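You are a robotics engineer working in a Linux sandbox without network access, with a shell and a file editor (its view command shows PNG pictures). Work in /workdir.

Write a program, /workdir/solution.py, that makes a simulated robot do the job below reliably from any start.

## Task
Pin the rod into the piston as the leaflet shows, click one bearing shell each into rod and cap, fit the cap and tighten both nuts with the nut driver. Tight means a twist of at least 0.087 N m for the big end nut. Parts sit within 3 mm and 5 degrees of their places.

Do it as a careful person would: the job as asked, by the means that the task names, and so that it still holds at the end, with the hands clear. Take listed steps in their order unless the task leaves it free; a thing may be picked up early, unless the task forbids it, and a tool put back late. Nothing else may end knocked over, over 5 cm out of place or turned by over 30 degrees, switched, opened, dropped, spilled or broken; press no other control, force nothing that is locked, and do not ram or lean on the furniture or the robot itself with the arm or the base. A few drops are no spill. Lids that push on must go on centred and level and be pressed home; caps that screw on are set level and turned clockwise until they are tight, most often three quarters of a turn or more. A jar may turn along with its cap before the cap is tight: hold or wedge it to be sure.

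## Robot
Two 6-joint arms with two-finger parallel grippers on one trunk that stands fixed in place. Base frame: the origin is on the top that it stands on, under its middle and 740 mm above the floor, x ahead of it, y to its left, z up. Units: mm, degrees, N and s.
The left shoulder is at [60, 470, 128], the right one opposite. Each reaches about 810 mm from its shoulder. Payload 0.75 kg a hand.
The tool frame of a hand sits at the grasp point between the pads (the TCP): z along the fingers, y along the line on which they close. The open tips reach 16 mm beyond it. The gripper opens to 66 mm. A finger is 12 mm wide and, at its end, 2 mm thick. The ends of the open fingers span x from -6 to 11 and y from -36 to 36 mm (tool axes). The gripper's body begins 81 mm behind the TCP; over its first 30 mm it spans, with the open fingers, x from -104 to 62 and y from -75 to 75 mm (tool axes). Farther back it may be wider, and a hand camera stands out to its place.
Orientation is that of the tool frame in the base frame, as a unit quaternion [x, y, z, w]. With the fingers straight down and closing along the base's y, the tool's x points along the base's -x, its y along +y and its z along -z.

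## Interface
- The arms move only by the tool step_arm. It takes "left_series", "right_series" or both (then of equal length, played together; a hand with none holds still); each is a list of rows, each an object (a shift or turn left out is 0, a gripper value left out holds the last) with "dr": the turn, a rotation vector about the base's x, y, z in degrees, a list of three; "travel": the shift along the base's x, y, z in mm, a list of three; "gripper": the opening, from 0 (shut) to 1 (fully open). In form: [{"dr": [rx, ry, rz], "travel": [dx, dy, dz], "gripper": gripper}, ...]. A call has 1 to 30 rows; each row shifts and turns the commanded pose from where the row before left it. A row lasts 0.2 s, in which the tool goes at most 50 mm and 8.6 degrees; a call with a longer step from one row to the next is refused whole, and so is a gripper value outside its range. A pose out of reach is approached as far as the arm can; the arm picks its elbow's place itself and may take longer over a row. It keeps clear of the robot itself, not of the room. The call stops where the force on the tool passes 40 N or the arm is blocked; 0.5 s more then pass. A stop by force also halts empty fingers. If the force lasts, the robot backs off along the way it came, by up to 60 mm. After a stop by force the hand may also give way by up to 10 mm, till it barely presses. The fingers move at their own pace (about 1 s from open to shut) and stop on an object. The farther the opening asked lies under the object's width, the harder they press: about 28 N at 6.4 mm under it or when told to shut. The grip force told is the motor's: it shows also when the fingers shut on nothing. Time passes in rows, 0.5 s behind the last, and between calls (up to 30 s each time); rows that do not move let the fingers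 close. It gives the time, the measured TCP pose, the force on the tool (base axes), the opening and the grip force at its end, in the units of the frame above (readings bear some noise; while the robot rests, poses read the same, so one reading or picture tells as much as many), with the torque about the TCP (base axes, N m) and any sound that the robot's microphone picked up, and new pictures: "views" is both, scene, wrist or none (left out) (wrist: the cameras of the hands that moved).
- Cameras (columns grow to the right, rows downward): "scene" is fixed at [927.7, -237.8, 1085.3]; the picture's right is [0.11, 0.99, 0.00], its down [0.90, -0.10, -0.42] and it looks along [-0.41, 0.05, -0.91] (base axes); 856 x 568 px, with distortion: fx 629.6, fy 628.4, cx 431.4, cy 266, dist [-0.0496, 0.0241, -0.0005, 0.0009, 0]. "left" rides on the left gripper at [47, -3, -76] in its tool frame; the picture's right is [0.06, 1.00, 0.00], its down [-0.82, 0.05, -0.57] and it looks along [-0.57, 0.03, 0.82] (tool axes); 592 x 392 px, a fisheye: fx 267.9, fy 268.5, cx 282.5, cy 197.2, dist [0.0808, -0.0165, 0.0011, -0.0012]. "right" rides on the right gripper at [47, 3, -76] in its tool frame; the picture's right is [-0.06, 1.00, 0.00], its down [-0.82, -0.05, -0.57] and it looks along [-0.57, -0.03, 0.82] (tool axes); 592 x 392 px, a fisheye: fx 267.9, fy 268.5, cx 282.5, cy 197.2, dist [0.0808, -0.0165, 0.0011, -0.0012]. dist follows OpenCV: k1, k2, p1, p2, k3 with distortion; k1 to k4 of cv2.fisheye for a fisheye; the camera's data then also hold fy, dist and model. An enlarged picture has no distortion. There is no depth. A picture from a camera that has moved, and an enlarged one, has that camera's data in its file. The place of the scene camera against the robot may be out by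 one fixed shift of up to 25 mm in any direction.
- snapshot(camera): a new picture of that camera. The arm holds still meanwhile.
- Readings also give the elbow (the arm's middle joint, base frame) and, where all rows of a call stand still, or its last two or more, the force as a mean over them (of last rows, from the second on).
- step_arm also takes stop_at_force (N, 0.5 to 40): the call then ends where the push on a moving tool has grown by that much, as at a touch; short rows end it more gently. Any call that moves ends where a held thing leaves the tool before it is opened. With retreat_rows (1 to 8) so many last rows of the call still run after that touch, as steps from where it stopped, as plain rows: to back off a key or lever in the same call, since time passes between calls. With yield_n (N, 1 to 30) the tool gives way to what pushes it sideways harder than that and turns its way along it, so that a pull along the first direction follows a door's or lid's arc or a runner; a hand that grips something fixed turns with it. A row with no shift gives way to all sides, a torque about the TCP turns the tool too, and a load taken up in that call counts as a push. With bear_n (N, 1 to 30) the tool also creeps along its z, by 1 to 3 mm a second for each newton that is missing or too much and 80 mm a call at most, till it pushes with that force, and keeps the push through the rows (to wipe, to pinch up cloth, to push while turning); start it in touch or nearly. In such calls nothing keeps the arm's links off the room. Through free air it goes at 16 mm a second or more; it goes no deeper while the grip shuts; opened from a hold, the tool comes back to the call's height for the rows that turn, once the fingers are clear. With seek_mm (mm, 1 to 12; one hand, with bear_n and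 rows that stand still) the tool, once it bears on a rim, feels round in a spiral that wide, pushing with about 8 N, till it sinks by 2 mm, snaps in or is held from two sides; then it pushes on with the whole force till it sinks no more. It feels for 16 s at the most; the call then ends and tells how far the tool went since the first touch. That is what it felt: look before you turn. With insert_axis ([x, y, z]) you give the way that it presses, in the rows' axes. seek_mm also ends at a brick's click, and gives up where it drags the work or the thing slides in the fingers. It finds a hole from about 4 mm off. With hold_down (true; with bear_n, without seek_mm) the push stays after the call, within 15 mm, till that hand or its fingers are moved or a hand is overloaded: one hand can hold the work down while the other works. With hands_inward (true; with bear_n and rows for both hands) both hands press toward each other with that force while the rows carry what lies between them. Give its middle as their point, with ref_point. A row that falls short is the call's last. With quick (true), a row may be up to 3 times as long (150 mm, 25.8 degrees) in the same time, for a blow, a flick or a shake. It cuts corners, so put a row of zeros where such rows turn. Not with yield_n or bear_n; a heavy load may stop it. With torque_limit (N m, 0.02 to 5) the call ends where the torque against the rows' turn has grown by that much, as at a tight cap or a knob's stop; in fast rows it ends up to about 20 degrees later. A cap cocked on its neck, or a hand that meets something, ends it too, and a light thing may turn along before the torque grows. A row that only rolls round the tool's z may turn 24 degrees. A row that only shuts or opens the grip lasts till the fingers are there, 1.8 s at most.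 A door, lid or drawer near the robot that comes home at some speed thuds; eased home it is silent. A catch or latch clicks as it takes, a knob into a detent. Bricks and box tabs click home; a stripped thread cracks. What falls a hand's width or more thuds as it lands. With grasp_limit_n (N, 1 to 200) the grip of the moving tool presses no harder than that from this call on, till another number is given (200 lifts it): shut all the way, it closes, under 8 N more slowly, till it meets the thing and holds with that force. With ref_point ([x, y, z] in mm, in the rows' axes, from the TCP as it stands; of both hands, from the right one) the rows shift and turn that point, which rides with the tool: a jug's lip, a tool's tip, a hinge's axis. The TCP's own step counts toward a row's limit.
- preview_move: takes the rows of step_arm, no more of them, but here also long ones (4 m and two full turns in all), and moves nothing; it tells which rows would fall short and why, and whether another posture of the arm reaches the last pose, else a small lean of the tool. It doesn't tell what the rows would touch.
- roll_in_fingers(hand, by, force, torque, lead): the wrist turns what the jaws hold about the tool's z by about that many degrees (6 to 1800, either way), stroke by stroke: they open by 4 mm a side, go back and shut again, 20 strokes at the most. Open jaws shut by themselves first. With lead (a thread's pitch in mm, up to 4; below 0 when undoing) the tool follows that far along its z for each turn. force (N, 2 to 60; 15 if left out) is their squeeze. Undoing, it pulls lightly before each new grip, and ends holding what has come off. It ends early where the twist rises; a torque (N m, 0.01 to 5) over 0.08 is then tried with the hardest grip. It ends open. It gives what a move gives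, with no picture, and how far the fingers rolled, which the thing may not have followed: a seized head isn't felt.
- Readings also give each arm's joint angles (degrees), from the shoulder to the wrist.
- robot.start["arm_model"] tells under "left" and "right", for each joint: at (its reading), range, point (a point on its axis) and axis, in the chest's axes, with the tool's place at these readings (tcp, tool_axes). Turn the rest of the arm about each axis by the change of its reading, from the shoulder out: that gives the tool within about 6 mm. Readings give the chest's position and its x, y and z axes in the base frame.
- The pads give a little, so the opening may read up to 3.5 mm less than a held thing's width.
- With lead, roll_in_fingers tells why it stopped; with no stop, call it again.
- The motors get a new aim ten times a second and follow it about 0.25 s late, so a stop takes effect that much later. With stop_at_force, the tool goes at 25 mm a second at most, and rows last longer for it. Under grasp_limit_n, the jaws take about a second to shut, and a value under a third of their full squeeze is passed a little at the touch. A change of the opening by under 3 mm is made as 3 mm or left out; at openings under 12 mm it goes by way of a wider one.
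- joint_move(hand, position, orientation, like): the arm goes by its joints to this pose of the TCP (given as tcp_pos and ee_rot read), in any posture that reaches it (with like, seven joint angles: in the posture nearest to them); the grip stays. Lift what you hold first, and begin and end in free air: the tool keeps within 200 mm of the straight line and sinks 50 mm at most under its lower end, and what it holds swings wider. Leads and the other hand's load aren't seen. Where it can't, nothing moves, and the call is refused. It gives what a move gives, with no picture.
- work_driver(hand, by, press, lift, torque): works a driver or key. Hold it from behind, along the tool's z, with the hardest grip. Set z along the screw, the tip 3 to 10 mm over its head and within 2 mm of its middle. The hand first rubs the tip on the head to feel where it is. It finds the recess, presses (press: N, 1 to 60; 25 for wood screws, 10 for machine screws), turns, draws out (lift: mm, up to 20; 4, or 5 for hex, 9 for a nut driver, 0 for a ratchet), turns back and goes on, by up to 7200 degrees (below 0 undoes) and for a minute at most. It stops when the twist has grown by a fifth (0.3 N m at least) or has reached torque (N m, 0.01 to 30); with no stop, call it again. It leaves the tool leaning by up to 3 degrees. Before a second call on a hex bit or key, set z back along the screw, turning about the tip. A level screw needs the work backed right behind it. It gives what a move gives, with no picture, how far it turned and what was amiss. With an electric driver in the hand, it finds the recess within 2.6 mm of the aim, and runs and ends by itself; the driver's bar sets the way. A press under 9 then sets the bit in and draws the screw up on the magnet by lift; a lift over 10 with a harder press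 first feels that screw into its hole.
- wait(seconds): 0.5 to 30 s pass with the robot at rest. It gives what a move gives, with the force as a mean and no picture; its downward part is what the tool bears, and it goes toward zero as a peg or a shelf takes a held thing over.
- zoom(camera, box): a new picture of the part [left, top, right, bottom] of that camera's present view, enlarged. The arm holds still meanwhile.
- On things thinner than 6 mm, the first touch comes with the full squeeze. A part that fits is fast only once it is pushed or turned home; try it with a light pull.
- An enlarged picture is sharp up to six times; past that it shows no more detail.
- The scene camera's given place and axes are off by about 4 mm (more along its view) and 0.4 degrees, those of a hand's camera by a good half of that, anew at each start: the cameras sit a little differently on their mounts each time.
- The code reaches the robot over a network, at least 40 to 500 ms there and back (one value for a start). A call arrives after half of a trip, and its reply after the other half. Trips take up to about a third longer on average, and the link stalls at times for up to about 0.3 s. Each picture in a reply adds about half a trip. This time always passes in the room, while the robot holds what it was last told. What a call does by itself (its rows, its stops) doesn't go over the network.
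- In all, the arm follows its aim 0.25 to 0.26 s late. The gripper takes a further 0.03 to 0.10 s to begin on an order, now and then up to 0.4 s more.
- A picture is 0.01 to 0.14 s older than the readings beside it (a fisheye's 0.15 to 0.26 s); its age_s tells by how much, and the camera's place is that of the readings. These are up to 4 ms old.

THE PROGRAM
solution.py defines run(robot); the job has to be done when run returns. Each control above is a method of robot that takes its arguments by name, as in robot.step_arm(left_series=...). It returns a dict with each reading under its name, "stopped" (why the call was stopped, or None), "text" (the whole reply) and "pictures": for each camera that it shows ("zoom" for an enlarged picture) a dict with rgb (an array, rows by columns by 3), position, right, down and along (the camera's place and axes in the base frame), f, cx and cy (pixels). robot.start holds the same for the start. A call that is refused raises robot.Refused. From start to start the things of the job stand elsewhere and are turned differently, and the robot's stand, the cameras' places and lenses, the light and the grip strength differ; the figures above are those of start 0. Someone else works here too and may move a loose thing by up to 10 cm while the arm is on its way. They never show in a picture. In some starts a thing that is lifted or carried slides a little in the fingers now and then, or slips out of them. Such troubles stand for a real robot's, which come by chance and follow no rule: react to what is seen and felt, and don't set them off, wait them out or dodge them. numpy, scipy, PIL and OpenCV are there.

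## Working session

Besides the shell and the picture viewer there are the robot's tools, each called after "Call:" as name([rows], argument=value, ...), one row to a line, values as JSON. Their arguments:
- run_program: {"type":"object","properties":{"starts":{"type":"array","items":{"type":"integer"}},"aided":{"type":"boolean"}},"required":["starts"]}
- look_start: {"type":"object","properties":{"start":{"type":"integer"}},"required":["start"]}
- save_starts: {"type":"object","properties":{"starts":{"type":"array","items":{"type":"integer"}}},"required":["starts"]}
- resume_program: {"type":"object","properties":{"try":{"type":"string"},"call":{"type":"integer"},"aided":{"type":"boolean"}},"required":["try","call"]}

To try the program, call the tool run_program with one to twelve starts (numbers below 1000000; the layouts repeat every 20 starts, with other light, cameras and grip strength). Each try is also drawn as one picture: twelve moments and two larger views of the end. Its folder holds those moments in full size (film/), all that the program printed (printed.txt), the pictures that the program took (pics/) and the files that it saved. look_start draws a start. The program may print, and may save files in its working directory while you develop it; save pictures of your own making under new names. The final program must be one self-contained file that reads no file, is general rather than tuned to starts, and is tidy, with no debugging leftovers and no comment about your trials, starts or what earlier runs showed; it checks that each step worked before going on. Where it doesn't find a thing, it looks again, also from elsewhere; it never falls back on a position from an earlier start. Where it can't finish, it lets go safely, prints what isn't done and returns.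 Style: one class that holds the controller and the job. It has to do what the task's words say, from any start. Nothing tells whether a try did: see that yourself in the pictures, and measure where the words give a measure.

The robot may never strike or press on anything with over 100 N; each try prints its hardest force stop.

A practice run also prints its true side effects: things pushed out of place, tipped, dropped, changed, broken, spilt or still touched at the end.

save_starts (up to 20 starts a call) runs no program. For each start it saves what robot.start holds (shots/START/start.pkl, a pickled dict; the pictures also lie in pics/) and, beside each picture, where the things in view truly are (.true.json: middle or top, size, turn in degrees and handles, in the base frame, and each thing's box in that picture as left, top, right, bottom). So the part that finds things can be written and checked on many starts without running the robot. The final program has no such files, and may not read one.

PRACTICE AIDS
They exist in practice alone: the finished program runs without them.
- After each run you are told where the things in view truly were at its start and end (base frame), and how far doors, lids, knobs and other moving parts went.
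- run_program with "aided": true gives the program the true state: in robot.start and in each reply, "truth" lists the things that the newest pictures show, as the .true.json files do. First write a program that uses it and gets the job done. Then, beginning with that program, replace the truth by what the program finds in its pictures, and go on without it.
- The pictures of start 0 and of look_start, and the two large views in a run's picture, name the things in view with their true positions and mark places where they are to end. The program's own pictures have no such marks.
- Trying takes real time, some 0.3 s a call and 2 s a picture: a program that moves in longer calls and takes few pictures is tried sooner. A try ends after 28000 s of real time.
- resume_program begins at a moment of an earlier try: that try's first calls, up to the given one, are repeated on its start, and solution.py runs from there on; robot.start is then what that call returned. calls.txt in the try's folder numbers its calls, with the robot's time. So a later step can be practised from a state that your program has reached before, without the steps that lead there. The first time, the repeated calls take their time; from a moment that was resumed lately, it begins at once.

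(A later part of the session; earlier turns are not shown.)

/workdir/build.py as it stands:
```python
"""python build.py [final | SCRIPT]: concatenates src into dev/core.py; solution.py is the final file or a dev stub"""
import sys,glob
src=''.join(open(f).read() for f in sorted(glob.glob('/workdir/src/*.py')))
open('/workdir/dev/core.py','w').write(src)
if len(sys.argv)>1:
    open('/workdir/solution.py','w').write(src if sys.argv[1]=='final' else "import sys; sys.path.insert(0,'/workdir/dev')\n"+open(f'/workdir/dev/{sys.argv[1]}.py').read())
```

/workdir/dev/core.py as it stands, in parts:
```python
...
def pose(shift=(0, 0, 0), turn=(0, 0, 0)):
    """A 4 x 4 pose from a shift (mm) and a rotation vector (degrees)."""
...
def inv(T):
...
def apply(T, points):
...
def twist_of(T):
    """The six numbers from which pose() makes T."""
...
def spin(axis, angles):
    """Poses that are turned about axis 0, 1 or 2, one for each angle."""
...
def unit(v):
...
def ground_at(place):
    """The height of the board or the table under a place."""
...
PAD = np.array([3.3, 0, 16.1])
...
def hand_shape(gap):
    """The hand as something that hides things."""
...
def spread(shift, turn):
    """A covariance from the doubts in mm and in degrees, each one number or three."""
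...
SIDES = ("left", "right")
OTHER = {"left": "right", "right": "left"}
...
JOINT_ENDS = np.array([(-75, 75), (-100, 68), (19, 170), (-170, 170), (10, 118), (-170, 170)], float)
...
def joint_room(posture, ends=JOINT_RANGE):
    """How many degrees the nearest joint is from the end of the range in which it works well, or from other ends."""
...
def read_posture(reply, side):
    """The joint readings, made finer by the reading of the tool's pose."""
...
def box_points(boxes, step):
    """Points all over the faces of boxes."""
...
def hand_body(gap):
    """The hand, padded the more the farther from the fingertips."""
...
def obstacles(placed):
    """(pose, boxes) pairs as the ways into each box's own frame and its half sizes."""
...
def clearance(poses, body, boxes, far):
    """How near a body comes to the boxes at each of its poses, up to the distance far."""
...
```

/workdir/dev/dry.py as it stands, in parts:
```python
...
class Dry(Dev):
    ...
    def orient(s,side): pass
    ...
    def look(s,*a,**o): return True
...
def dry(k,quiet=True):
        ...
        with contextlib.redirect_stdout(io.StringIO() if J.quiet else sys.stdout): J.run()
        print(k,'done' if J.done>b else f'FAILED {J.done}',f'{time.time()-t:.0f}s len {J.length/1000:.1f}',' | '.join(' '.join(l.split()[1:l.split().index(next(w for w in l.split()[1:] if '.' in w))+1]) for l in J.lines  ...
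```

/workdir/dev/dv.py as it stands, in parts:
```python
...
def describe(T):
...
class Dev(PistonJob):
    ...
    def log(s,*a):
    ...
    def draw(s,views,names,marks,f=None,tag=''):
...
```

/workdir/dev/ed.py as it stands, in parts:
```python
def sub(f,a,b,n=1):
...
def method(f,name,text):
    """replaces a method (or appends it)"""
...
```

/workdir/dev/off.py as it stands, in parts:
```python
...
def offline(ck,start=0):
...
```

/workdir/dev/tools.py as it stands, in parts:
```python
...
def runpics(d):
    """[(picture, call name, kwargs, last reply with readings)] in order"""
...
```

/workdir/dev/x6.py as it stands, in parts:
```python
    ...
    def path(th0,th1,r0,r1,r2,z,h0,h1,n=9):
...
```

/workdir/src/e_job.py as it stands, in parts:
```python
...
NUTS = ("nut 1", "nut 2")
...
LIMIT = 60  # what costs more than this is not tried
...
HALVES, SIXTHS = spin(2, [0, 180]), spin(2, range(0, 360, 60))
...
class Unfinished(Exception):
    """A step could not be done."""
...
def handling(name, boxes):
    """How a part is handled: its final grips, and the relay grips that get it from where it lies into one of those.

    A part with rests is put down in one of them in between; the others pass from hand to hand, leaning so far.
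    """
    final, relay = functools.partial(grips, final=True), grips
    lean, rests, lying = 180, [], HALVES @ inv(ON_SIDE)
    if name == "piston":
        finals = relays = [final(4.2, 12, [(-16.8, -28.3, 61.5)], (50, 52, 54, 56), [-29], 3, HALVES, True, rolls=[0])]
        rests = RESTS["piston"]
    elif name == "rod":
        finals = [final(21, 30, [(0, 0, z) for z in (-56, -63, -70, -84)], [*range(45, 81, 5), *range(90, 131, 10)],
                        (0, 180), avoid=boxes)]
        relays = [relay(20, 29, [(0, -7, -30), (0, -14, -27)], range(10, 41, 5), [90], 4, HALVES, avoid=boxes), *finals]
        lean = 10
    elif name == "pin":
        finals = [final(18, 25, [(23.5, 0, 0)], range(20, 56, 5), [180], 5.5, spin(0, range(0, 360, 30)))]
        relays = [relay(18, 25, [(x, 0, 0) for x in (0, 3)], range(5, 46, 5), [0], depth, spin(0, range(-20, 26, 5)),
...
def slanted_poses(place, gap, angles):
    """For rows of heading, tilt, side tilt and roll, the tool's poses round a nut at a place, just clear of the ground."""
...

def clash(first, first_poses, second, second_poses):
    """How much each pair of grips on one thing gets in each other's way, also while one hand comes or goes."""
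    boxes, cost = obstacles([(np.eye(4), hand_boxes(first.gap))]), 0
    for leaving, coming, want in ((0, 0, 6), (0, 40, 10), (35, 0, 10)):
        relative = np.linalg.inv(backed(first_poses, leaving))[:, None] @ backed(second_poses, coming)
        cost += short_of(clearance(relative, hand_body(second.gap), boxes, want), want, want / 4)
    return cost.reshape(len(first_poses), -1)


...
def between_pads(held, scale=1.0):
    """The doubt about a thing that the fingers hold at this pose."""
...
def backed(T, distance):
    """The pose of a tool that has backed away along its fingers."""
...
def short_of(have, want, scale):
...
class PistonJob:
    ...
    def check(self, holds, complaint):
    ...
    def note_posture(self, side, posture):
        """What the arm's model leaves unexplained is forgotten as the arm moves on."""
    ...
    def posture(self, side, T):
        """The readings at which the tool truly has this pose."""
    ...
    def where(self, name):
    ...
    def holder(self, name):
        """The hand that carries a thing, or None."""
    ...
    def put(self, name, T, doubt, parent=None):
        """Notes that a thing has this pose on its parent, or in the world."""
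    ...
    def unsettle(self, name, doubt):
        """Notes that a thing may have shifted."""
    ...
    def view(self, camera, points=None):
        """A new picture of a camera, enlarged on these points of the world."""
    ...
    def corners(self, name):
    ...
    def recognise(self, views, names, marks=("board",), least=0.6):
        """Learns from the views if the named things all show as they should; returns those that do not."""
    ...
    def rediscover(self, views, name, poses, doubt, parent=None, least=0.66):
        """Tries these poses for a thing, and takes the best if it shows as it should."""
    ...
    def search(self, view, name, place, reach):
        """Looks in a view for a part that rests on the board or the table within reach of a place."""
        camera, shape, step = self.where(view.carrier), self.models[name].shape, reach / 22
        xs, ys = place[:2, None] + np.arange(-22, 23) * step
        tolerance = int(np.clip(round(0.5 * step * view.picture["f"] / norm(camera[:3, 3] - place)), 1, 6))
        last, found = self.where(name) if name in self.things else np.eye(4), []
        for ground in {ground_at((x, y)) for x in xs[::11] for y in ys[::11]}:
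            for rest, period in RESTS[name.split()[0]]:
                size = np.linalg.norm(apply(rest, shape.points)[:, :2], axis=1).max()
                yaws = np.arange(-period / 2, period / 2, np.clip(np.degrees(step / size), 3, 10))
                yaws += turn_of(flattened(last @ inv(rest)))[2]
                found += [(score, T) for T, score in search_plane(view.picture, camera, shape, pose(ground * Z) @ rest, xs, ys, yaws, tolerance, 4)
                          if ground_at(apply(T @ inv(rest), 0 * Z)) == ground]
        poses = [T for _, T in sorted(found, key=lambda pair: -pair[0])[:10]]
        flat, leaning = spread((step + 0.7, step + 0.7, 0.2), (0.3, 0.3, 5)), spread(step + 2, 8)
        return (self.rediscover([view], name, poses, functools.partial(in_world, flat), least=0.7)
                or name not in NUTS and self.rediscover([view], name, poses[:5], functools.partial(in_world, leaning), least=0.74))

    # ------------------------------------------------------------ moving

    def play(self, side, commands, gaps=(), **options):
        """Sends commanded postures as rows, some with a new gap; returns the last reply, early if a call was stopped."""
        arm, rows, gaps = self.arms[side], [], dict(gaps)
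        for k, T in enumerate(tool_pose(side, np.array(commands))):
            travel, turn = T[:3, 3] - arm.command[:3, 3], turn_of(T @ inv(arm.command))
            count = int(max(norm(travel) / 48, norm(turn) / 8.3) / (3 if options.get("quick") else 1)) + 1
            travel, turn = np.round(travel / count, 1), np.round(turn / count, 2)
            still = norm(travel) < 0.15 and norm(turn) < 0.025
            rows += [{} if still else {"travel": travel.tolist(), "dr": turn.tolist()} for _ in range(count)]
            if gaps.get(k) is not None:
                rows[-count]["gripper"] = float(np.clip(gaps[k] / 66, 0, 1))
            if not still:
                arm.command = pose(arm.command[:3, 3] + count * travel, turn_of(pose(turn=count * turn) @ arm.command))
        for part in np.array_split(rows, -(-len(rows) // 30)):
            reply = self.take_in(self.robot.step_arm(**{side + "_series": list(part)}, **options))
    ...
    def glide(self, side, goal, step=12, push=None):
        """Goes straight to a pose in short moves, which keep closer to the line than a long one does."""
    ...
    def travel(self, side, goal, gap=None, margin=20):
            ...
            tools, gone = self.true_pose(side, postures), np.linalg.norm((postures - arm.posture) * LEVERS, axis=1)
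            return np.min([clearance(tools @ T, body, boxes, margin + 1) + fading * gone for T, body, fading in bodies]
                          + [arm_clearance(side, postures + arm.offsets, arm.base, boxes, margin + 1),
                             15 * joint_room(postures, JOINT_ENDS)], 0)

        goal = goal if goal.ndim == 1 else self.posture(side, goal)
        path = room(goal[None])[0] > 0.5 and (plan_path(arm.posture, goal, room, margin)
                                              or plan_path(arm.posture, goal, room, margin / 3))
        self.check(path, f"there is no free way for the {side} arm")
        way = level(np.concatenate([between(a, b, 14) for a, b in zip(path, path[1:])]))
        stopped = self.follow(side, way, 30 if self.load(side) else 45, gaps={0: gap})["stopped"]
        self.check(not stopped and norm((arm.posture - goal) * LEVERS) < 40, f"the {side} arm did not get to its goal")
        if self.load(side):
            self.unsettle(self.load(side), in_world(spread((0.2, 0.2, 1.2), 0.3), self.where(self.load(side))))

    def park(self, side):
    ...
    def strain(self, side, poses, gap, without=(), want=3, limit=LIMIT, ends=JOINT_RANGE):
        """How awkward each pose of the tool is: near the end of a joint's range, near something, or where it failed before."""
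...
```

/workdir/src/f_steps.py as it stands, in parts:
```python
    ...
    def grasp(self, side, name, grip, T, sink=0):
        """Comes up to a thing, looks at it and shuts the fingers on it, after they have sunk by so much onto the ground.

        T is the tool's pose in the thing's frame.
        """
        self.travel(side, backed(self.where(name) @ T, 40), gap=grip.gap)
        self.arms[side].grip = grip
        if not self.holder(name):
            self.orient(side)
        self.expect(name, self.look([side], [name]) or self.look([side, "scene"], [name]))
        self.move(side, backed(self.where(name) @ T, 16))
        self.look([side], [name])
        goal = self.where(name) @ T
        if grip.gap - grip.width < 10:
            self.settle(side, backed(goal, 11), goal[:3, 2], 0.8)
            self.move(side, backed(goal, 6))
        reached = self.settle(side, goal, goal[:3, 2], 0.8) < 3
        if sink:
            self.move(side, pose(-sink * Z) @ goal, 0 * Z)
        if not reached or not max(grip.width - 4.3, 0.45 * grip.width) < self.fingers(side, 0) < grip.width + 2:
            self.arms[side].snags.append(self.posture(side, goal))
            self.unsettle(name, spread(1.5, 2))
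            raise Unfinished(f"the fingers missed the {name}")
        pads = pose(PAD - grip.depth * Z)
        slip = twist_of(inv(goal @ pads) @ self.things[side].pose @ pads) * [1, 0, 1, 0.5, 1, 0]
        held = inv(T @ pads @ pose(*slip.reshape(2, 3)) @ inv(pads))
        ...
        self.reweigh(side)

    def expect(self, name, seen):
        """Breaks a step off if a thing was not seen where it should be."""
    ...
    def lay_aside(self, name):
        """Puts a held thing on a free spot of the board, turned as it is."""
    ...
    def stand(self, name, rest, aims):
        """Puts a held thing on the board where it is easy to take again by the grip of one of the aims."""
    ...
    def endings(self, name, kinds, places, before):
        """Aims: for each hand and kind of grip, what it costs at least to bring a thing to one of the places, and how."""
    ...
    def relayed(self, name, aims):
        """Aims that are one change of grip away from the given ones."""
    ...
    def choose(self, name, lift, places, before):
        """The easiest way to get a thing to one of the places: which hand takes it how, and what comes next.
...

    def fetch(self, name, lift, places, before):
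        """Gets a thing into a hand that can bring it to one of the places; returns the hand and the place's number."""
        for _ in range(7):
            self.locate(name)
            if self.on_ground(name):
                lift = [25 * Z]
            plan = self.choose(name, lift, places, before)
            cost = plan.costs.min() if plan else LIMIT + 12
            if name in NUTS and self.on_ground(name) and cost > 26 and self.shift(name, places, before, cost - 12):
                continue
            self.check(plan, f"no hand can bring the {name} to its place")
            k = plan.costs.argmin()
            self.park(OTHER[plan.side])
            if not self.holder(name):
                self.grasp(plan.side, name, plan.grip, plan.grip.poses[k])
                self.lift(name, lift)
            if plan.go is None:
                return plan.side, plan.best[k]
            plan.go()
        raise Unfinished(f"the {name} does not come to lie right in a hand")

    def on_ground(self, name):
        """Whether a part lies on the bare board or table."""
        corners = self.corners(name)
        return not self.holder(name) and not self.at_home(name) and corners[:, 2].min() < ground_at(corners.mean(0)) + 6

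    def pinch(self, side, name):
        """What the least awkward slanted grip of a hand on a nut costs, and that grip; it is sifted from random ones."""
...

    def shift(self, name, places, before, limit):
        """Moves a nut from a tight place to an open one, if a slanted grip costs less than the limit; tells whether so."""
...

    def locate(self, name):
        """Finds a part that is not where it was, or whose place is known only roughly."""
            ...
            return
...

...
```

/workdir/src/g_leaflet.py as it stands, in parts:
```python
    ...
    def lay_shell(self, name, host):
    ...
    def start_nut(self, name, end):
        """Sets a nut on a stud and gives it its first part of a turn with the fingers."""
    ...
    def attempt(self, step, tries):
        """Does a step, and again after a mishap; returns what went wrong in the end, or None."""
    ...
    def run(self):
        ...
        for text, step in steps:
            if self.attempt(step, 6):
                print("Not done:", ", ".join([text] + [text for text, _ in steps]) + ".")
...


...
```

```bash
cd /workdir/dev; python - <<'E'
from ed import *
sub('f','''        self.arms[side].grip = grip
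        if not self.holder(name):
            self.orient(side)
        self.expect(name, self.look([side], [name]) or self.look([side, "scene"], [name]))
''','''        if not self.holder(name):
            self.orient(side)
        self.expect(name, self.look([side], [name]) or self.look([side, "scene"], [name]))
        self.arms[side].grip = grip
''')
sub('e','''        finals = relays = [final(4.2, 12, [(-16.8, -28.3, 61.5)], (50, 52, 54, 56), [-29], 3, HALVES, True, rolls=[0])]
''','''        finals = [final(4.2, 12, [(-16.8, -28.3, 61.5)], (50, 52, 54, 56), [-29], 3, HALVES, True, rolls=[0])]
        relays = [*finals, relay(58, 66, [(0, -11, 55)], range(20, 71, 10), [90], 3, HALVES, cost=6),
                  relay(18, 29, [(x, -10, 55) for x in (-20, 20)], range(20, 51, 10), [90], 3, HALVES, avoid=boxes, cost=9)]
''')
sub('e','''def clash(first''','''def skewed_poses(poses, depth, angles):
    """These poses of the tool, turned between the pads by rows of angles: about the vertical, then its own y and x."""
    out = poses @ pose(PAD - depth * Z) @ spin(1, angles[:, 1]) @ spin(0, angles[:, 2])
    out[:, :, :3] = spin(2, angles[:, 0]) @ out[:, :, :3]
    return out @ pose(depth * Z - PAD)


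def clash(first''')
method('f','fetch','''
    def fetch(self, name, lift, places, before):
        """Gets a thing into a hand that can bring it to one of the places; returns the hand and the place's number."""
        for _ in range(7):
            self.locate(name)
            if self.on_ground(name):
                lift = [25 * Z]
            plan = self.choose(name, lift, places, before)
            limit = plan.costs.min() - 12 if plan else LIMIT
            if name in NUTS and self.on_ground(name) and limit > 14 and self.shift_nut(name, places, before, limit):
                continue
            if not plan:
                self.lay_aside(name) if self.holder(name) else self.take_askew(name)
                continue
            k = plan.costs.argmin()
            self.park(OTHER[plan.side])
            if not self.holder(name):
                self.grasp(plan.side, name, plan.grip, plan.grip.poses[k])
                self.lift(name, lift)
            if plan.go is None:
                return plan.side, plan.best[k]
            plan.go()
        raise Unfinished(f"the {name} does not come to lie right in a hand")
''')
s=open('/workdir/src/f_steps.py').read()
a=s.index('    def pinch(self'); b=s.index('    def locate(self')
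s=s[:a]+'''    def sift(self, side, name, gap, angles, poses_for, costs_of):
        """Improves random rows of angles for a grip in a tight place; returns the least cost, the hand and that row."""
        dice = np.random.default_rng(0)
        room = joint_room(self.posture(side, poses_for(angles)), JOINT_ENDS)
        angles = angles[np.argsort(room < 0, kind="stable")[:2500]]
        for jitter in (6, 3, 1.5, 0):
            poses = poses_for(angles)
            cost = costs_of(angles) + sum(self.strain(side, T, gap, [name], 3, 400, JOINT_ENDS)
                                          for T in (pose(2 * Z) @ poses, backed(poses, 40)))
            angles = np.repeat(angles[np.argsort(cost)[:20]], 40, 0) + dice.normal(0, jitter, (800, 4)) * [1, 1, 1, 0]
        return cost.min(), side, angles[:1]

    def shift_nut(self, name, places, before, limit):
        """Moves a nut from a tight place to an open one, if a slanted grip costs less than the limit; tells whether so."""
        dice, here, middle, gap = np.random.default_rng(0), self.where(name), self.corners(name).mean(0), 17
        place = np.r_[middle[:2], ground_at(middle)]
        angles = np.c_[dice.uniform((0, 0, -28), (360, 62, 28), (40000, 3)), dice.choice((0, 180), 40000)]
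        cost, side, angles = min(self.sift(side, name, gap, angles, functools.partial(slanted_poses, place, gap),
                                           lambda rows: short_of(15, np.abs(rows[:, 2]), 5)) for side in SIDES)
        if cost < limit:
            self.park(OTHER[side])
            grip = Record(width=11.5, gap=gap, depth=1.5, final=False)
            self.grasp(side, name, grip, inv(here) @ slanted_poses(place, gap, angles)[0], sink=2.5)
            self.lost.add(name)
            self.glide(side, backed(self.things[side].pose, 30), 8, 0 * Z)
            aims = self.endings(name, itertools.product(SIDES, self.handling[name].finals), places, before)
            self.stand(name, pose(-place) @ here, aims + self.relayed(name, aims))
        return cost < limit

    def skewed_grip(self, side, name, grip):
        """The cost of the best grip of a kind that is turned off its usual poses, the hand, the grip and its pose when shut."""
        dice, here, gap = np.random.default_rng(0), self.where(name), min(grip.gap + 12, 66)
        own = obstacles([(here, self.models[name].boxes)])

        def poses_for(angles):
            return skewed_poses(here @ grip.poses[angles[:, 3].astype(int)], grip.depth, angles)

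        def costs_of(angles):
            room = clearance(poses_for(angles), hand_body(gap), own, 3)
            return np.square(angles[:, :3] / (12, 45, 6)).sum(1) + short_of(room, 3, 0.6)

        angles = np.c_[dice.normal(0, (20, 50, 6), (40000, 3)), dice.integers(len(grip.poses), size=40000)]
        cost, side, angles = self.sift(side, name, gap, angles, poses_for, costs_of)
        grip, shut = Record(**dict(vars(grip), gap=gap, final=False)), inv(here) @ poses_for(angles * [0, 1, 0, 1])[0]
        return Record(cost=cost, side=side, grip=grip, open=inv(here) @ poses_for(angles)[0], shut=shut)

    def take_askew(self, name):
        """Takes a part that lies awkwardly with the fingers askew; it turns square to them as they shut."""
        kinds = [grip for grip in self.handling[name].relays if grip.width > 5]
        best = min((self.skewed_grip(side, name, grip) for side in SIDES for grip in kinds), key=lambda choice: choice.cost)
        self.check(best.cost < LIMIT, f"no hand can take the {name}")
        self.park(OTHER[best.side])
        self.grasp(best.side, name, best.grip, best.open)
        self.put(name, inv(best.shut), between_pads(inv(best.shut), 2.5), best.side)
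        self.lift(name, [25 * Z])

'''+s[b:]
open('/workdir/src/f_steps.py','w').write(s)
s=open('dv.py').read()
a=s.index('    def shift(s'); b=s.index('    def locate(s')
s=s[:a]+'''    def shift_nut(s,name,*a):
        s.log('shift',name,s.where(name)[:3,3]); r=super().shift_nut(name,*a); s.log('shifted',r,s.where(name)[:3,3]); return r
    def sift(s,side,name,gap,angles,poses_for,costs_of):
        t=time.process_time(); r=super().sift(side,name,gap,angles,poses_for,costs_of); T=poses_for(r[2])[0]; s.log('sift',name,side,gap,'%.1f'%r[0],r[2][0].round(),describe(T),s.posture(side,T).round(),f'{time.process_time()-t:.1f}s'); return r
'''+s[b:]
open('dv.py','w').write(s)
E
cd ..; python build.py; cat > /tmp/p21.py <<'E'
import sys; sys.path.insert(0,'/workdir/dev')
from dry import *
STEP={'piston':1,'rod':2,'pin':3,'shell 2':5,'shell 1':6,'cap':7,'nut 1':8,'driver':12}
cases=[(13,'piston',[-59.24,-1.47,9.49,0.49,-14.99,-4.25]),(17,'piston',[-56.26,0.25,9.85,0.62,-15.62,-3.85]),(3,'piston',[-57,0.39,9.94,0.36,-15.69,-2.99]),
(2,'cap',[-6.08,105.69,43.98,0,0,-30.95]),(10,'cap',[-11.07,125.51,25,32.91,85.59,-32.83]),(10,'driver',[-325.87,208.78,13.2,76.13,60.39,59.2]),(6,'driver',[9.26,290.32,35.75,80.45,-55.58,-51.84])]
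for i in map(int,sys.argv[1].split(',')):
    k,name,tw=cases[i]; J=dry(k,len(sys.argv)<3); a=STEP[name]; T=pose(tw[:3],tw[3:])
    if a>1: J.things['piston'].pose=spin(2,180)
    if a>2: J.things['rod'].pose=pose(166*Z)
    if a>7: J.put('cap',spin(0,180),spread(1,1),'rod')
    J.put(name,T,spread(1,1)); t=time.time(); res='ok'
    step={1:J.turn_piston,2:J.set_rod,3:J.insert_pin,5:lambda:J.lay_shell(name,'rod'),6:lambda:J.lay_shell(name,'cap'),7:J.fit_cap,8:lambda:J.start_nut(name,1),12:J.stow_driver}[a]
    try: step()
    except Unfinished as e: res='!! '+str(e)
    print(name,'lay',k,res,f'{time.time()-t:.0f}s'); print('\n'.join('     '+l[:170] for l in J.lines if l.startswith(('choose','sift'))),flush=True)
E
cd dev; (python /tmp/p21.py 0,1,2 > /tmp/o1 2>&1 &) ; python /tmp/p21.py 3,4,5,6; sleep 5; cat /tmp/o1
```

```text
cap lay 2 ok 10s
     choose cap NONE 0.0 0.1s
     sift cap left 42 0.9 [  3.   1.   3. 115.] tilt 12 head -100 x [-0.46 -0.87  0.19] at [ 11. 136.  44.] [-27.  54.  39. -11.  84. -89.] 1.7s
     sift cap left 46 75.1 [ 9. 37. 38.  1.] tilt 52 head 15 x [-0.26  0.97 -0.  ] at [-33.  74.  40.] [-53.  43.  76.  62.  56. -12.] 2.2s
     sift cap right 42 207.7 [-15.  -9.   4.  32.] tilt 59 head 40 x [-0.37 -0.35 -0.86] at [-28.  75.  42.] [ 54.  59.  49. -42.  19.  46.] 2.8s
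     sift cap right 46 117.3 [ 19.  -9. -34.  16.] tilt 56 head 37 x [ 0.6 -0.8 -0. ] at [-34.  76.  39.] [ 55.  59.  46. -38.  25. -45.] 2.1s
     choose cap lh 7.5 20 tilt 12 head -100 x [-0.46 -0.87  0.19] at [ 11. 136.  69.] 0.0s
     choose cap rd 1.5 20 tilt 28 head 65 x [-0.03 -0.9  -0.44] at [-130. -158.  292.] 0.1s
cap lay 10 ok 9s
     choose cap NONE 0.0 0.1s
     sift cap left 42 210.2 [ 25.  34.  38. 167.] tilt 52 head -23 x [0.4  0.92 0.  ] at [-12. 156.  33.] [-44.  36.  90.  77.  16.   0.] 1.8s
     sift cap left 46 2.8 [-9.  0. -7. 33.] tilt 22 head 20 x [0.72 0.59 0.35] at [ -6. 153.  38.] [-44.  59.  32.  20.  79.  95.] 1.5s
     sift cap right 42 225.3 [-14.  66. -35.  21.] tilt 55 head 38 x [ 0.62 -0.79 -0.  ] at [-50. 108.  33.] [ 52.  45.  74. -62.  13. -20.] 2.7s
     sift cap right 46 10.3 [-11. -22.   0.  12.] tilt 52 head 36 x [-0.49 -0.36 -0.79] at [-47. 106.  38.] [ 52.  45.  72. -48.  17.  57.] 2.1s
     choose cap lh 7.0 24 tilt 22 head 20 x [0.72 0.59 0.35] at [ -6. 153.  63.] 0.0s
     choose cap rd 0.7 20 tilt 71 head 75 x [ 0.8 -0.   0.6] at [-91. 123. 218.] 0.0s
driver lay 10 !! no hand can take the driver 4s
     choose driver NONE 0.0 0.2s
     sift driver left 56 316.4 [ 49.  20.  -0. 400.] tilt 41 head -102 x [-0.84 -0.33  0.42] at [-240.  196.   16.] [-38.  19. 119. -63.  41. -17.] 0.7s
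     sift driver left 50 278.1 [ 47.  17.  10. 400.] tilt 48 head -93 x [-0.86 -0.32  0.39] at [-241.  200.   18.] [-36.  18. 127. -85.  38.   6.] 0.7s
     sift driver right 56 846.8 [ 15.  11.  -5. 518.] tilt 60 head 134 x [-0.8  -0.43  0.42] at [-237.  186.   14.] [51. 70. 31. 61. 79. 23.] 1.3s
     sift driver right 50 1010.5 [ 53. -26.  -7. 518.] tilt 52 head 129 x [-0.78 -0.62  0.  ] at [-235.  184.   19.] [52. 62. 42. 54. 71. -3.] 1.3s
driver lay 6 ok 0s
     choose driver ld 11.0 30.5 tilt 33 head 20 x [0.78 0.31 0.55] at [-45. 269.  37.] 0.2s
piston lay 13 !! there is no free way for the left arm 0s
     choose piston ls 32.5 4.2 tilt 63 head -28 x [-0.32  0.35 -0.88] at [-103.  -24.   73.] 0.1s
piston lay 17 ok 2s
     choose piston ls 58.8 18 tilt 24 head -56 x [ 0.15  0.94 -0.31] at [-93.  13.  71.] 0.1s
     choose piston ld 7.4 4.2 tilt 52 head -109 x [ 0.2   0.58 -0.79] at [-134.   59.   72.] 0.1s
piston lay 3 ok 2s
     choose piston ls 58.8 18 tilt 25 head -55 x [ 0.14  0.94 -0.32] at [-94.  13.  71.] 0.1s
     choose piston ld 7.5 4.2 tilt 52 head -120 x [ 0.31  0.53 -0.79] at [-130.   59.   72.] 0.1s
```

```bash
cd /workdir/dev; python - <<'E'
from ed import *
method('f','fetch','''
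    def fetch(self, name, lift, places, before):
        """Gets a thing into a hand that can bring it to one of the places; returns the hand and the place's number."""
        for _ in range(7):
            self.locate(name)
            if self.on_ground(name):
                lift = [25 * Z]
            plan = self.choose(name, lift, places, before)
            if self.eases(name, plan, places, before):
                continue
            self.check(plan, f"no hand can bring the {name} to its place")
            k = plan.costs.argmin()
            self.park(OTHER[plan.side])
            if not self.holder(name):
                self.grasp(plan.side, name, plan.grip, plan.grip.poses[k])
                self.lift(name, lift)
            if plan.go is None:
                return plan.side, plan.best[k]
            plan.go()
        raise Unfinished(f"the {name} does not come to lie right in a hand")

    def eases(self, name, plan, places, before):
        """Moves a part for which there is no good plan, if that can be done with more ease; tells whether so."""
        limit = plan.costs.min() - 12 if plan else LIMIT
        if self.holder(name):
            if not plan:
                self.lay_aside(name)
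            return not plan
        if name in NUTS:
            return self.on_ground(name) and limit > 14 and self.shift_nut(name, places, before, limit)
        return (not plan or self.on_ground(name) and limit > 20) and self.take_askew(name, limit - 8 * bool(plan))
''')
method('f','take_askew','''
    def take_askew(self, name, limit):
        """Takes a part with the fingers askew, so that it turns square to them as they shut, if that costs under the limit."""
        kinds = [grip for grip in self.handling[name].relays if grip.width > 5]
        best = min((self.skewed_grip(side, name, grip) for side in SIDES for grip in kinds), key=lambda choice: choice.cost)
        if best.cost < limit:
            self.park(OTHER[best.side])
            self.grasp(best.side, name, best.grip, best.open)
            self.put(name, inv(best.shut), between_pads(inv(best.shut), 2.5), best.side)
            self.lift(name, [25 * Z])
        return best.cost < limit
''')
sub('f','''            room = clearance(poses_for(angles), hand_body(gap), own, 3)
            return np.square(angles[:, :3] / (12, 45, 6)).sum(1) + short_of(room, 3, 0.6)
''','''            poses = poses_for(angles)
            return (np.square(angles[:, :3] / (12, 45, 6)).sum(1) + short_of(clearance(poses, hand_body(gap), own, 3), 3, 0.8)
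                    + self.strain(side, pose(25 * Z) @ poses, round(grip.width), [name], 3, 400, JOINT_ENDS))
''')
sub('e','''        self.check(path, f"there is no free way for the {side} arm")
''','''        arm.snags += [goal] * (0 if path else 10)
        self.check(path, f"there is no free way for the {side} arm")
''')
sub('g','self.attempt(step, 6)','self.attempt(step, 8)')
E
cd ..; python build.py; cd dev; sed -i "s/    try: step()/    try: res=J.attempt(step,4) or 'ok'/" /tmp/p21.py /tmp/p16.py; sed -i "s/'choose','sift'/'choose','sift','TROUBLE'/" /tmp/p21.py; python /tmp/p21.py 0,1,2,3,4 2>&1 | grep -v "^Trouble"
```

```text
piston lay 13 ok 10s
     choose piston ls 32.5 4.2 tilt 63 head -28 x [-0.32  0.35 -0.88] at [-103.  -24.   73.] 0.1s
     sift piston left 66 0.4 [-3. 17. -1. 12.] tilt 16 head -15 x [ 0.14  0.99 -0.04] at [-77.   7.  76.] [-49.  46.  49.   9.  72.  47.] 1.9s
     sift piston left 41 0.2 [-1. 16. -0. 24.] tilt 15 head -19 x [ 0.12  0.99 -0.06] at [-96.   8.  70.] [-50.  42.  57.   9.  68.  44.] 1.8s
     sift piston right 66 1.5 [-2. -1.  6.  0.] tilt 31 head 42 x [-0.01 -0.93 -0.37] at [-79. -14.  75.] [ 51.  42.  60.  -6.  48. -32.] 2.2s
     sift piston right 41 0.9 [ 5. 12.  2.  0.] tilt 19 head 30 x [ 0.05 -0.99 -0.16] at [-97.  -9.  70.] [ 53.  51.  40.  -8.  71. -37.] 2.1s
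     choose piston ls 15.6 18 tilt 15 head -19 x [ 0.12  0.99 -0.06] at [-96.   8.  95.] 0.0s
     choose piston ld 7.9 4.2 tilt 52 head 78 x [-0.12 -0.6  -0.79] at [-31. 252.  72.] 0.0s
piston lay 17 ok 10s
     choose piston ls 58.8 18 tilt 24 head -56 x [ 0.15  0.94 -0.31] at [-93.  13.  71.] 0.1s
     sift piston left 66 0.5 [-4. 18. -1. 12.] tilt 16 head -10 x [ 0.14  0.99 -0.01] at [-74.   9.  76.] [-49.  47.  48.  10.  73.  47.] 1.7s
     sift piston left 41 0.2 [-1. 16.  0. 24.] tilt 16 head -16 x [ 0.11  0.99 -0.05] at [-93.   9.  70.] [-50.  43.  56.   9.  68.  43.] 1.9s
     sift piston right 66 1.8 [-4.  1.  7.  0.] tilt 30 head 35 x [-0.04 -0.94 -0.33] at [-77. -11.  75.] [ 52.  44.  56. -10.  52. -27.] 2.4s
     sift piston right 41 0.9 [ 6. 11.  2.  0.] tilt 20 head 33 x [ 0.09 -0.98 -0.17] at [-95.  -8.  70.] [ 53.  51.  42.  -7.  69. -39.] 2.4s
     choose piston ls 15.6 18 tilt 16 head -16 x [ 0.11  0.99 -0.05] at [-93.   9.  95.] 0.0s
     choose piston ld 7.6 4.2 tilt 52 head -94 x [ 0.04  0.61 -0.79] at [-154.   86.   72.] 0.1s
piston lay 3 ok 10s
     choose piston ls 58.8 18 tilt 25 head -55 x [ 0.14  0.94 -0.32] at [-94.  13.  71.] 0.1s
     sift piston left 66 0.6 [-5. 18. -2. 12.] tilt 18 head -12 x [ 0.15  0.99 -0.02] at [-76.   9.  76.] [-49.  45.  51.  11.  70.  47.] 1.9s
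     sift piston left 41 0.2 [-2. 16. -0. 24.] tilt 16 head -18 x [ 0.1   0.99 -0.06] at [-94.   9.  70.] [-50.  42.  58.   9.  67.  43.] 2.0s
     sift piston right 66 1.8 [-4.  5.  6.  0.] tilt 27 head 29 x [-0.04 -0.96 -0.26] at [-77. -10.  75.] [ 53.  47.  49. -12.  59. -28.] 2.3s
     sift piston right 41 0.9 [ 5. 11.  2.  0.] tilt 20 head 31 x [ 0.08 -0.98 -0.16] at [-96.  -8.  70.] [ 53.  51.  42.  -8.  69. -38.] 2.1s
     choose piston ls 15.6 18 tilt 16 head -18 x [ 0.1   0.99 -0.06] at [-94.   9.  95.] 0.0s
     choose piston ld 7.7 4.2 tilt 52 head -96 x [ 0.06  0.61 -0.79] at [-161.   87.   72.] 0.1s
cap lay 2 ok 13s
     choose cap NONE 0.0 0.1s
     sift cap left 42 1.2 [  2.  -2.   4. 117.] tilt 13 head -103 x [-0.47 -0.85  0.22] at [ 11. 136.  44.] [-27.  54.  40. -13.  83. -87.] 2.4s
     sift cap left 46 71.7 [ 6.  6. 42. 29.] tilt 48 head -9 x [ 0.15  0.99 -0.  ] at [ -2. 132.  41.] [-40.  31.  95.  69.  24.   1.] 3.1s
     sift cap right 42 257.8 [-7. 47. 13. 56.] tilt 64 head 37 x [-0.28 -0.36 -0.89] at [-29.  75.  41.] [ 55.  58.  52. -68.  18.  69.] 3.9s
     sift cap right 46 122.4 [ 19.  -9. -34.  16.] tilt 56 head 37 x [ 0.6 -0.8 -0. ] at [-34.  76.  39.] [ 55.  59.  46. -38.  25. -45.] 3.0s
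     choose cap lh 7.5 20 tilt 13 head -103 x [-0.47 -0.85  0.22] at [ 11. 136.  69.] 0.0s
     choose cap rd 1.5 20 tilt 28 head 65 x [-0.03 -0.9  -0.44] at [-130. -158.  292.] 0.1s
cap lay 10 ok 13s
     choose cap NONE 0.0 0.1s
     sift cap left 42 182.0 [ -7.  21.  44. 183.] tilt 46 head -28 x [0.47 0.88 0.  ] at [-11. 156.  34.] [-41.  36.  87.  39.  15.  42.] 2.6s
     sift cap left 46 3.3 [-11.   1.  -7.  33.] tilt 22 head 18 x [0.74 0.57 0.35] at [ -6. 153.  38.] [-44.  58.  34.  20.  78.  97.] 2.2s
     sift cap right 42 328.4 [  3. -46. -29.  63.] tilt 61 head 62 x [ 0.88 -0.47 -0.  ] at [-47. 104.  31.] [ 44.  46.  78. 103.  16. 158.] 3.9s
     sift cap right 46 12.8 [-11.  -3.   0.  20.] tilt 53 head 37 x [-0.48 -0.36 -0.8 ] at [-48. 105.  38.] [ 52.  45.  73. -50.  16.  58.] 3.1s
     choose cap lh 7.0 24 tilt 22 head 18 x [0.74 0.57 0.35] at [ -6. 153.  63.] 0.1s
     choose cap rd 0.7 20 tilt 71 head 75 x [ 0.8 -0.   0.6] at [-91. 123. 218.] 0.0s
```

```bash
cd /workdir/dev; python - <<'E'
from ed import *
sub('e','''relay(58, 66, [(0, -11, 55)], range(20, 71, 10), [90], 3, HALVES, cost=6),
                  relay(18, 29, [(x, -10, 55) for x in (-20, 20)], range(20, 51, 10), [90], 3, HALVES, avoid=boxes, cost=9)]''',
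'''relay(58, 66, [(0, -9, 56)], range(-20, 71, 10), [90], 3, HALVES, cost=1),
                  relay(18, 29, [(x, -9, 56) for x in (-20, 20)], range(0, 51, 10), [90], 3, HALVES, avoid=boxes, cost=5)]''')
sub('f','''        return Record(cost=cost, side=side, grip=grip, open''','''        return Record(cost=cost + grip.costs.min(), side=side, grip=grip, open''')
sub('e','''        poses = [T for _, T in sorted(found, key=lambda pair: -pair[0])[:10]]
        flat, leaning = spread((step + 0.7, step + 0.7, 0.2), (0.3, 0.3, 5)), spread(step + 2, 8)
        return (self.rediscover([view], name, poses, functools.partial(in_world, flat), least=0.7)
                or name not in NUTS and self.rediscover([view], name, poses[:5], functools.partial(in_world, leaning), least=0.74))
''','''        poses = [T for _, T in sorted(found, key=lambda pair: -pair[0])[:10]]
        flat = spread((step + 0.7, step + 0.7, 0.2), (0.3, 0.3, 5))
        return (self.rediscover([view], name, poses, functools.partial(in_world, flat), least=0.7)
                or name not in NUTS and bool(poses) and self.search_leaning(view, name, poses[:4]))

    def search_leaning(self, view, name, poses):
        """Looks for a part that leans on something, and shows in a view much as it would at one of these poses."""
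        eye, corners, guesses = self.where(view.carrier)[:3, 3], box_points(self.models[name].boxes, 999), []
        for T, turn in itertools.product(poses, [0 * X, *spin(2, range(0, 360, 60))[:, :3, 0] * 16]):
            middle = apply(T, corners.mean(0))
            leaning = pose(middle, turn) @ pose(-middle) @ T
            rise = apply(T, corners)[:, 2].min() - apply(leaning, corners)[:, 2].min()
            guesses.append(pose((eye - middle) * rise / (eye - middle)[2]) @ leaning)
        doubt = functools.partial(in_world, spread(5, 7))
        if not self.rediscover([view], name, guesses, doubt):
            return False
        T = self.where(name)
        ray = unit(eye - T[:3, 3])
        views = [view, self.view("scene", np.r_[self.corners(name) - 20 * ray, self.corners(name) + 20 * ray])]
        return self.rediscover(views, name, [pose(shift * ray) @ T for shift in (0, -8, 8, 16)], doubt, least=0.7)
''')
E
cd ..; python build.py; grep -n "inspect piston\|rediscover piston\|inspect driver\|rediscover driver" runs/063_start13/log.txt runs/063_start6/log.txt runs/063_start17/log.txt runs/063_start3/log.txt| head -60; ls runs/063_start13 | head -5; ls runs/063_start13/pics | head -3; cat dev/rec.py; sed -n 1,40p dev/tools.py
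```

```text
runs/063_start13/log.txt:48:[72 t95] rediscover piston False  5.3s
runs/063_start13/log.txt:49:[72 t95] inspect piston [-55.  -3.  98.]
runs/063_start13/log.txt:53:[76 t105] rediscover piston False  0.4s
runs/063_start13/log.txt:54:[76 t105] rediscover piston False  0.6s
runs/063_start13/log.txt:55:[77 t105] rediscover piston False  0.1s
runs/063_start13/log.txt:56:[77 t105] rediscover piston False  0.1s
runs/063_start13/log.txt:58:[79 t111] inspect piston [-99 -24  20]
runs/063_start13/log.txt:61:[83 t117] rediscover piston False  0.4s
runs/063_start13/log.txt:62:[83 t117] rediscover piston False  0.5s
runs/063_start13/log.txt:63:[84 t117] rediscover piston False  0.1s
runs/063_start13/log.txt:64:[84 t117] rediscover piston False  0.1s
runs/063_start13/log.txt:65:[84 t117] inspect piston [-40 -85   0]
runs/063_start13/log.txt:69:[88 t125] rediscover piston False  0.4s
runs/063_start13/log.txt:70:[88 t125] rediscover piston False  0.7s
runs/063_start13/log.txt:71:[89 t125] rediscover piston False  0.2s
runs/063_start13/log.txt:72:[89 t125] rediscover piston False  0.2s
runs/063_start13/log.txt:73:[89 t125] inspect piston [120 -85   0]
runs/063_start13/log.txt:78:[94 t140] rediscover piston False  0.3s
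runs/063_start13/log.txt:79:[94 t140] rediscover piston False  0.3s
runs/063_start13/log.txt:80:[95 t140] rediscover piston False  0.3s
runs/063_start13/log.txt:81:[95 t140] rediscover piston False  0.6s
runs/063_start13/log.txt:82:[95 t140] inspect piston [-200  -85    0]
runs/063_start13/log.txt:86:[100 t154] rediscover piston False  0.4s
runs/063_start13/log.txt:87:[100 t154] rediscover piston False  0.5s
runs/063_start13/log.txt:88:[101 t154] rediscover piston False  0.1s
runs/063_start13/log.txt:89:[101 t154] rediscover piston False  0.1s
runs/063_start13/log.txt:90:[101 t154] inspect piston [-40  85   0]
runs/063_start13/log.txt:93:[105 t162] rediscover piston False  0.5s
runs/063_start13/log.txt:94:[105 t162] rediscover piston False  0.7s
runs/063_start13/log.txt:95:[106 t162] rediscover piston False  0.2s
runs/063_start13/log.txt:96:[106 t162] rediscover piston False  0.2s
runs/063_start13/log.txt:97:[106 t162] inspect piston [120  85   0]
runs/063_start13/log.txt:101:[110 t174] rediscover piston False  0.2s
runs/063_start13/log.txt:102:[110 t174] rediscover piston False  0.3s
runs/063_start13/log.txt:103:[111 t174] rediscover piston False  0.5s
runs/063_start13/log.txt:104:[111 t174] rediscover piston False  0.9s
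runs/063_start13/log.txt:105:[111 t174] inspect piston [-200   85    0]
runs/063_start13/log.txt:108:[115 t183] rediscover piston False  0.3s
runs/063_start13/log.txt:109:[115 t183] rediscover piston False  0.5s
runs/063_start13/log.txt:110:[116 t183] rediscover piston False  0.1s
runs/063_start13/log.txt:111:[116 t183] rediscover piston False  0.1s
runs/063_start13/log.txt:112:[116 t183] inspect piston [ -40 -255    0]
runs/063_start13/log.txt:117:[121 t198] rediscover piston False  0.4s
runs/063_start13/log.txt:118:[121 t198] rediscover piston False  0.6s
runs/063_start13/log.txt:119:[122 t198] rediscover piston False  0.2s
runs/063_start13/log.txt:120:[122 t198] rediscover piston False  0.2s
runs/063_start13/log.txt:121:[122 t198] inspect piston [ 120 -255    0]
runs/063_start13/log.txt:124:[126 t206] rediscover piston False  0.4s
runs/063_start13/log.txt:125:[126 t206] rediscover piston False  0.5s
runs/063_start13/log.txt:126:[127 t206] rediscover piston False  0.4s
runs/063_start13/log.txt:127:[127 t206] rediscover piston False  0.6s
runs/063_start13/log.txt:128:[127 t206] inspect piston [-200 -255    0]
runs/063_start13/log.txt:132:[131 t216] rediscover piston False  0.3s
runs/063_start13/log.txt:133:[131 t216] rediscover piston False  0.4s
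runs/063_start13/log.txt:134:[132 t216] rediscover piston False  0.1s
runs/063_start13/log.txt:135:[132 t216] rediscover piston False  0.1s
runs/063_start13/log.txt:136:[132 t216] inspect piston [-40 255   0]
runs/063_start13/log.txt:140:[137 t228] rediscover piston False  0.3s
runs/063_start13/log.txt:141:[137 t228] rediscover piston False  0.5s
runs/063_start13/log.txt:142:[138 t228] rediscover piston False  0.4s
calls.pkl
calls.txt
ck_s1.pkl
ck_s2.pkl
ck_s3.pkl
000_left.json
000_left.png
000_right.json
import pickle, time
class Rec:
    """dev only: records calls and replies"""
    def __init__(s, robot):
        s.r=robot; s.start=robot.start; s.Refused=robot.Refused; s.f=open('calls.pkl','wb'); s.n=0
        s.put('start',{},robot.start,0)
    def put(s,name,kw,r,dt):
        q=dict(r); q['pictures']={c:{k:v for k,v in p.items() if k!='rgb'} for c,p in r.get('pictures',{}).items()}
        pickle.dump((s.n,name,kw,q,dt),s.f); s.f.flush(); s.n+=1
    def __getattr__(s,name):
        def f(**kw):
            t=time.time()
            r=getattr(s.r,name)(**kw); s.put(name,kw,r,time.time()-t); return r
        return f
def load(d):
    out=[]
    with open(d+'/calls.pkl','rb') as f:
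        while True:
            try: out.append(pickle.load(f))
            except EOFError: return out
import json, glob, pickle, numpy as np, cv2
from PIL import Image
from core import *
def loadpic(path):
    p=json.load(open(path.replace('.png','.json')))
    p={k:(np.array(v) if isinstance(v,list) else v) for k,v in p.items()}
    p['rgb']=np.array(Image.open(path).convert('RGB')); p['name']=path
    return p
def overlay(pic,cam,bodies,scale=1,spacing=3,colors=None):
    im=pic['rgb'].copy()
    if scale!=1: im=cv2.resize(im,None,fx=scale,fy=scale,interpolation=cv2.INTER_CUBIC)
    vis=visible_edges(pic,cam,bodies,spacing)
    cols=[(0,255,0),(0,255,255),(255,0,255),(60,60,255),(255,255,0),(255,0,0)]
    for k,((s,T),ix) in enumerate(zip(bodies,vis)):
        if not len(ix): continue
        px=project(pic,apply(inv(cam)@T,s.points[ix]))
        for u in (px+0.5)*scale-0.5:
            cv2.circle(im,(int(round(u[0]*16)),int(round(u[1]*16))),12,cols[k%6] if colors is None else colors[k],-1,cv2.LINE_AA,4)
    return im
def tile(ims,out,cols=2,w=None):
    if w: ims=[cv2.resize(i,(w,int(i.shape[0]*w/i.shape[1])),interpolation=cv2.INTER_AREA) for i in ims]
    W=max(i.shape[1] for i in ims);H=max(i.shape[0] for i in ims);rows=(len(ims)+cols-1)//cols
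    M=np.zeros((H*rows,W*cols,3),np.uint8)
    for j,i in enumerate(ims): M[(j//cols)*H:(j//cols)*H+i.shape[0],(j%cols)*W:(j%cols)*W+i.shape[1]]=i
    Image.fromarray(M).save(out)
BOARD={s:pose((555,30,0)) for s in range(20)}
BOARD.update({5:pose((505,-20,0)),15:pose((505,-20,0)),9:pose((555,-20,0)),10:pose((555,-70,0)),11:pose((505,-70,0)),16:pose((371.2,-10.9,0),(0,0,45))})
from rec import load
def toolpose(r,h):
    T=np.eye(4); T[:3,:3]=Rotation.from_quat(r[h+'_ee_rot']).as_matrix(); T[:3,3]=r[h+'_tcp_pos']; return T
def runpics(d):
    """[(picture, call name, kwargs, last reply with readings)] in order"""
    files=sorted(glob.glob(d+'/pics/*.png')); out=[]; last=None; used={}
    for n,name,kw,r,dt in load(d):
        if 'left_tcp_pos' in r: last=r
        for c in r['pictures']:
            fs=[f for f in files if f.endswith('_'+c+'.png')]; i=used.get(c,0); used[c]=i+1
            p=loadpic(fs[i]); p['cam']=kw.get('camera',c); p['call']=n; out.append((p,name,kw,last))
    return out
```

```bash
cd /workdir/dev; cat > /tmp/p22.py <<'E'
import sys; sys.path.insert(0,'/workdir/dev')
from off import *
def test(run,name,call,place):
    d='/workdir/runs/'+run; J=offline(d+'/ck_s1.pkl'); J.overlays=False; J.time_limit=9999
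    P={p['call']:(p,n,kw,last) for p,n,kw,last in runpics(d) if call-2<=p['call']<=call+1}
    print({k:(v[1],v[0]['cam']) for k,v in P.items()})
    p,_,_,last=P[call]; side=p['cam']
    for s in SIDES: J.note_posture(s,read_posture(last,s)); J.arms[s].gap=last[s+'_finger_gap']; J.things[s].shape=hand_shape(round(J.arms[s].gap))
    rec=lambda k:Record(picture=P[k][0],carrier=P[k][0]['cam']+' camera',mount=np.eye(4))
    J.lost.add(name); J.unsettle(side+' rest',3*ARM_DOUBTS['rest']); J.recognise([rec(call-1)],())
    J.view=lambda c,pts=None: rec(call+1) if call+1 in P and P[call+1][0]['cam']=='scene' else rec(call)
    t=time.time(); ok=J.search(rec(call),name,np.array(place,float),85); print(run,ok,twist_of(J.where(name)),f'{time.time()-t:.1f}s',J.last_fit.match)
    J.draw([rec(call),J.view(0)],[name],('board',),None,'_'+run)
for a in eval(sys.argv[1]): test(*a)
E
grep -n -A9 "inspect driver" ../runs/063_start6/log.txt | cut -c1-120| head -40; python /tmp/p22.py "[('063_start13','piston',76,(-55,-3,15)),('063_start13','piston',83,(-99,-24,15)),('063_start13','piston',88,(-40,-85,15))]"
```

```text
172:[252 t381] inspect driver [ 19. 280.  98.]
173-[253 t392] travel left tilt 42 head 17 x [-0.17  0.98  0.12] at [-85. 294. 136.] 0.0s
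174-[255 t393] look left ok board:0.86/398 piston:0.59/36 cap:0.74/78 0.1s
175-[255 t393]       left [ 0.56  0.61 -0.43  0.03  0.12 -0.13]
176-[256 t393] rediscover driver False  0.1s
177-[256 t393] rediscover driver False  0.1s
178-[257 t393] rediscover driver True [-22.73  19.82 -24.49  78.68 -47.01 -49.06] 0.1s
179-[257 t393] located driver [ -1.81 300.03  28.8   80.97 -46.58 -46.57]
180-[257 t393] choose driver ld 2.4 30.5 tilt 35 head 30 x [0.71 0.41 0.57] at [-53. 270.  33.] 0.2s
181-[258 t400] travel left tilt 35 head 30 x [0.71 0.41 0.57] at [-73. 260.  65.] 0.0s
--
200:[278 t423] inspect driver [-40. 278.  29.]
201-[279 t430] travel left tilt 28 head -35 x [-0.44 -0.89  0.08] at [-116.  280.  157.] 0.0s
202-[281 t431] look left ok board:0.93/208 cap:0.81/47 0.0s
203-[282 t431] rediscover driver False  0.3s
204-[282 t431] rediscover driver True [13.95  6.95 -4.69  3.18 -8.95  0.77] 0.4s
205-[282 t431] located driver [  9.26 290.32  35.75  80.45 -55.58 -51.84]
206-[282 t431] choose driver ld 2.5 30.5 tilt 38 head 21 x [0.73 0.29 0.62] at [-46. 269.  36.] 0.2s
207-[284 t442] travel left tilt 38 head 21 x [0.73 0.29 0.62] at [-69. 261.  68.] 0.0s
208-[286 t444] look left ok board:0.90/244 0.0s
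209-[288 t446] look left FAIL board:0.94/133 driver:0.56/105 0.6s
--
226:[304 t465] inspect driver [-32. 274.  33.]
227-[305 t472] travel left tilt 28 head -35 x [-0.44 -0.89  0.08] at [-109.  276.  157.] 0.0s
228-[307 t473] look left ok board:0.94/224 cap:0.89/54 0.0s
229-[308 t473] rediscover driver False  0.3s
230-[308 t473] rediscover driver False  0.3s
231-[309 t473] rediscover driver False  0.1s
232-[309 t473] rediscover driver False  0.1s
233-[310 t482] travel left tilt 10 head -14 x [-0.92  0.34 -0.18] at [-247.  326.  339.] 0.0s
234:[311 t482] inspect driver [-63 264  20]
235-[312 t486] travel left tilt 28 head -37 x [-0.48 -0.87  0.08] at [-140.  270.  156.] 0.0s
236-[314 t488] look left ok board:0.92/219 cap:0.89/66 0.0s
237-[315 t488] rediscover driver False  0.1s
238-[315 t488] rediscover driver False  0.2s
239-[316 t488] rediscover driver False  0.1s
240-[316 t488] rediscover driver False  0.2s
241:[316 t488] inspect driver [  48 -258   20]
242-[317 t496] travel left tilt 10 head -14 x [-0.92  0.35 -0.18] at [-248.  325.  339.] 0.0s
243-[318 t501] travel right tilt 26 head 29 x [ 0.62 -0.78  0.07] at [  16. -323.  159.] 0.0s
{75: ('snapshot', 'left'), 76: ('zoom', 'left'), 77: ('zoom', 'scene')}
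look left ok board:0.82/496 0.2s
      left [ 1.49 -0.36  1.46  0.12 -0.21  0.13]
rediscover piston False  0.7s
rediscover piston True [-59.27  -1.11   9.72   0.68 -15.01  -4.24] 7.8s
rediscover piston True [-0.01 -0.01  0.27 -0.11 -0.08 -0.03] 2.1s
063_start13 True [-59.36  -1.11   9.98   0.57 -15.09  -4.29] 5.6s {'board': (0.9209209209209209, 1840), 'piston': (0.5447976878612717, 377)}
{82: ('snapshot', 'left'), 83: ('zoom', 'left'), 84: ('zoom', 'scene')}
look left ok board:0.87/616 0.2s
      left [ 0.17 -1.62  0.31  0.11 -0.01  0.01]
rediscover piston False  0.8s
rediscover piston True [-59.39  -0.77   9.97   0.68 -15.08  -4.16] 8.2s
rediscover piston True [ 0.08 -0.12  0.13 -0.03 -0.06 -0.07] 1.8s
063_start13 True [-59.36  -0.9   10.11   0.67 -15.14  -4.22] 6.0s {'board': (0.9215033301617507, 1937), 'piston': (0.4032258064516129, 300)}
{87: ('snapshot', 'left'), 88: ('zoom', 'left'), 89: ('zoom', 'scene')}
look left ok board:0.83/707 0.2s
      left [-1.01 -2.57 -0.18  0.14 -0.19 -0.14]
rediscover piston False  0.8s
rediscover piston False  8.1s
063_start13 False [0. 0. 0. 0. 0. 0.] 4.7s {'board': (0.8347578347578347, 879), 'piston': (0.256198347107438, 93)}
```

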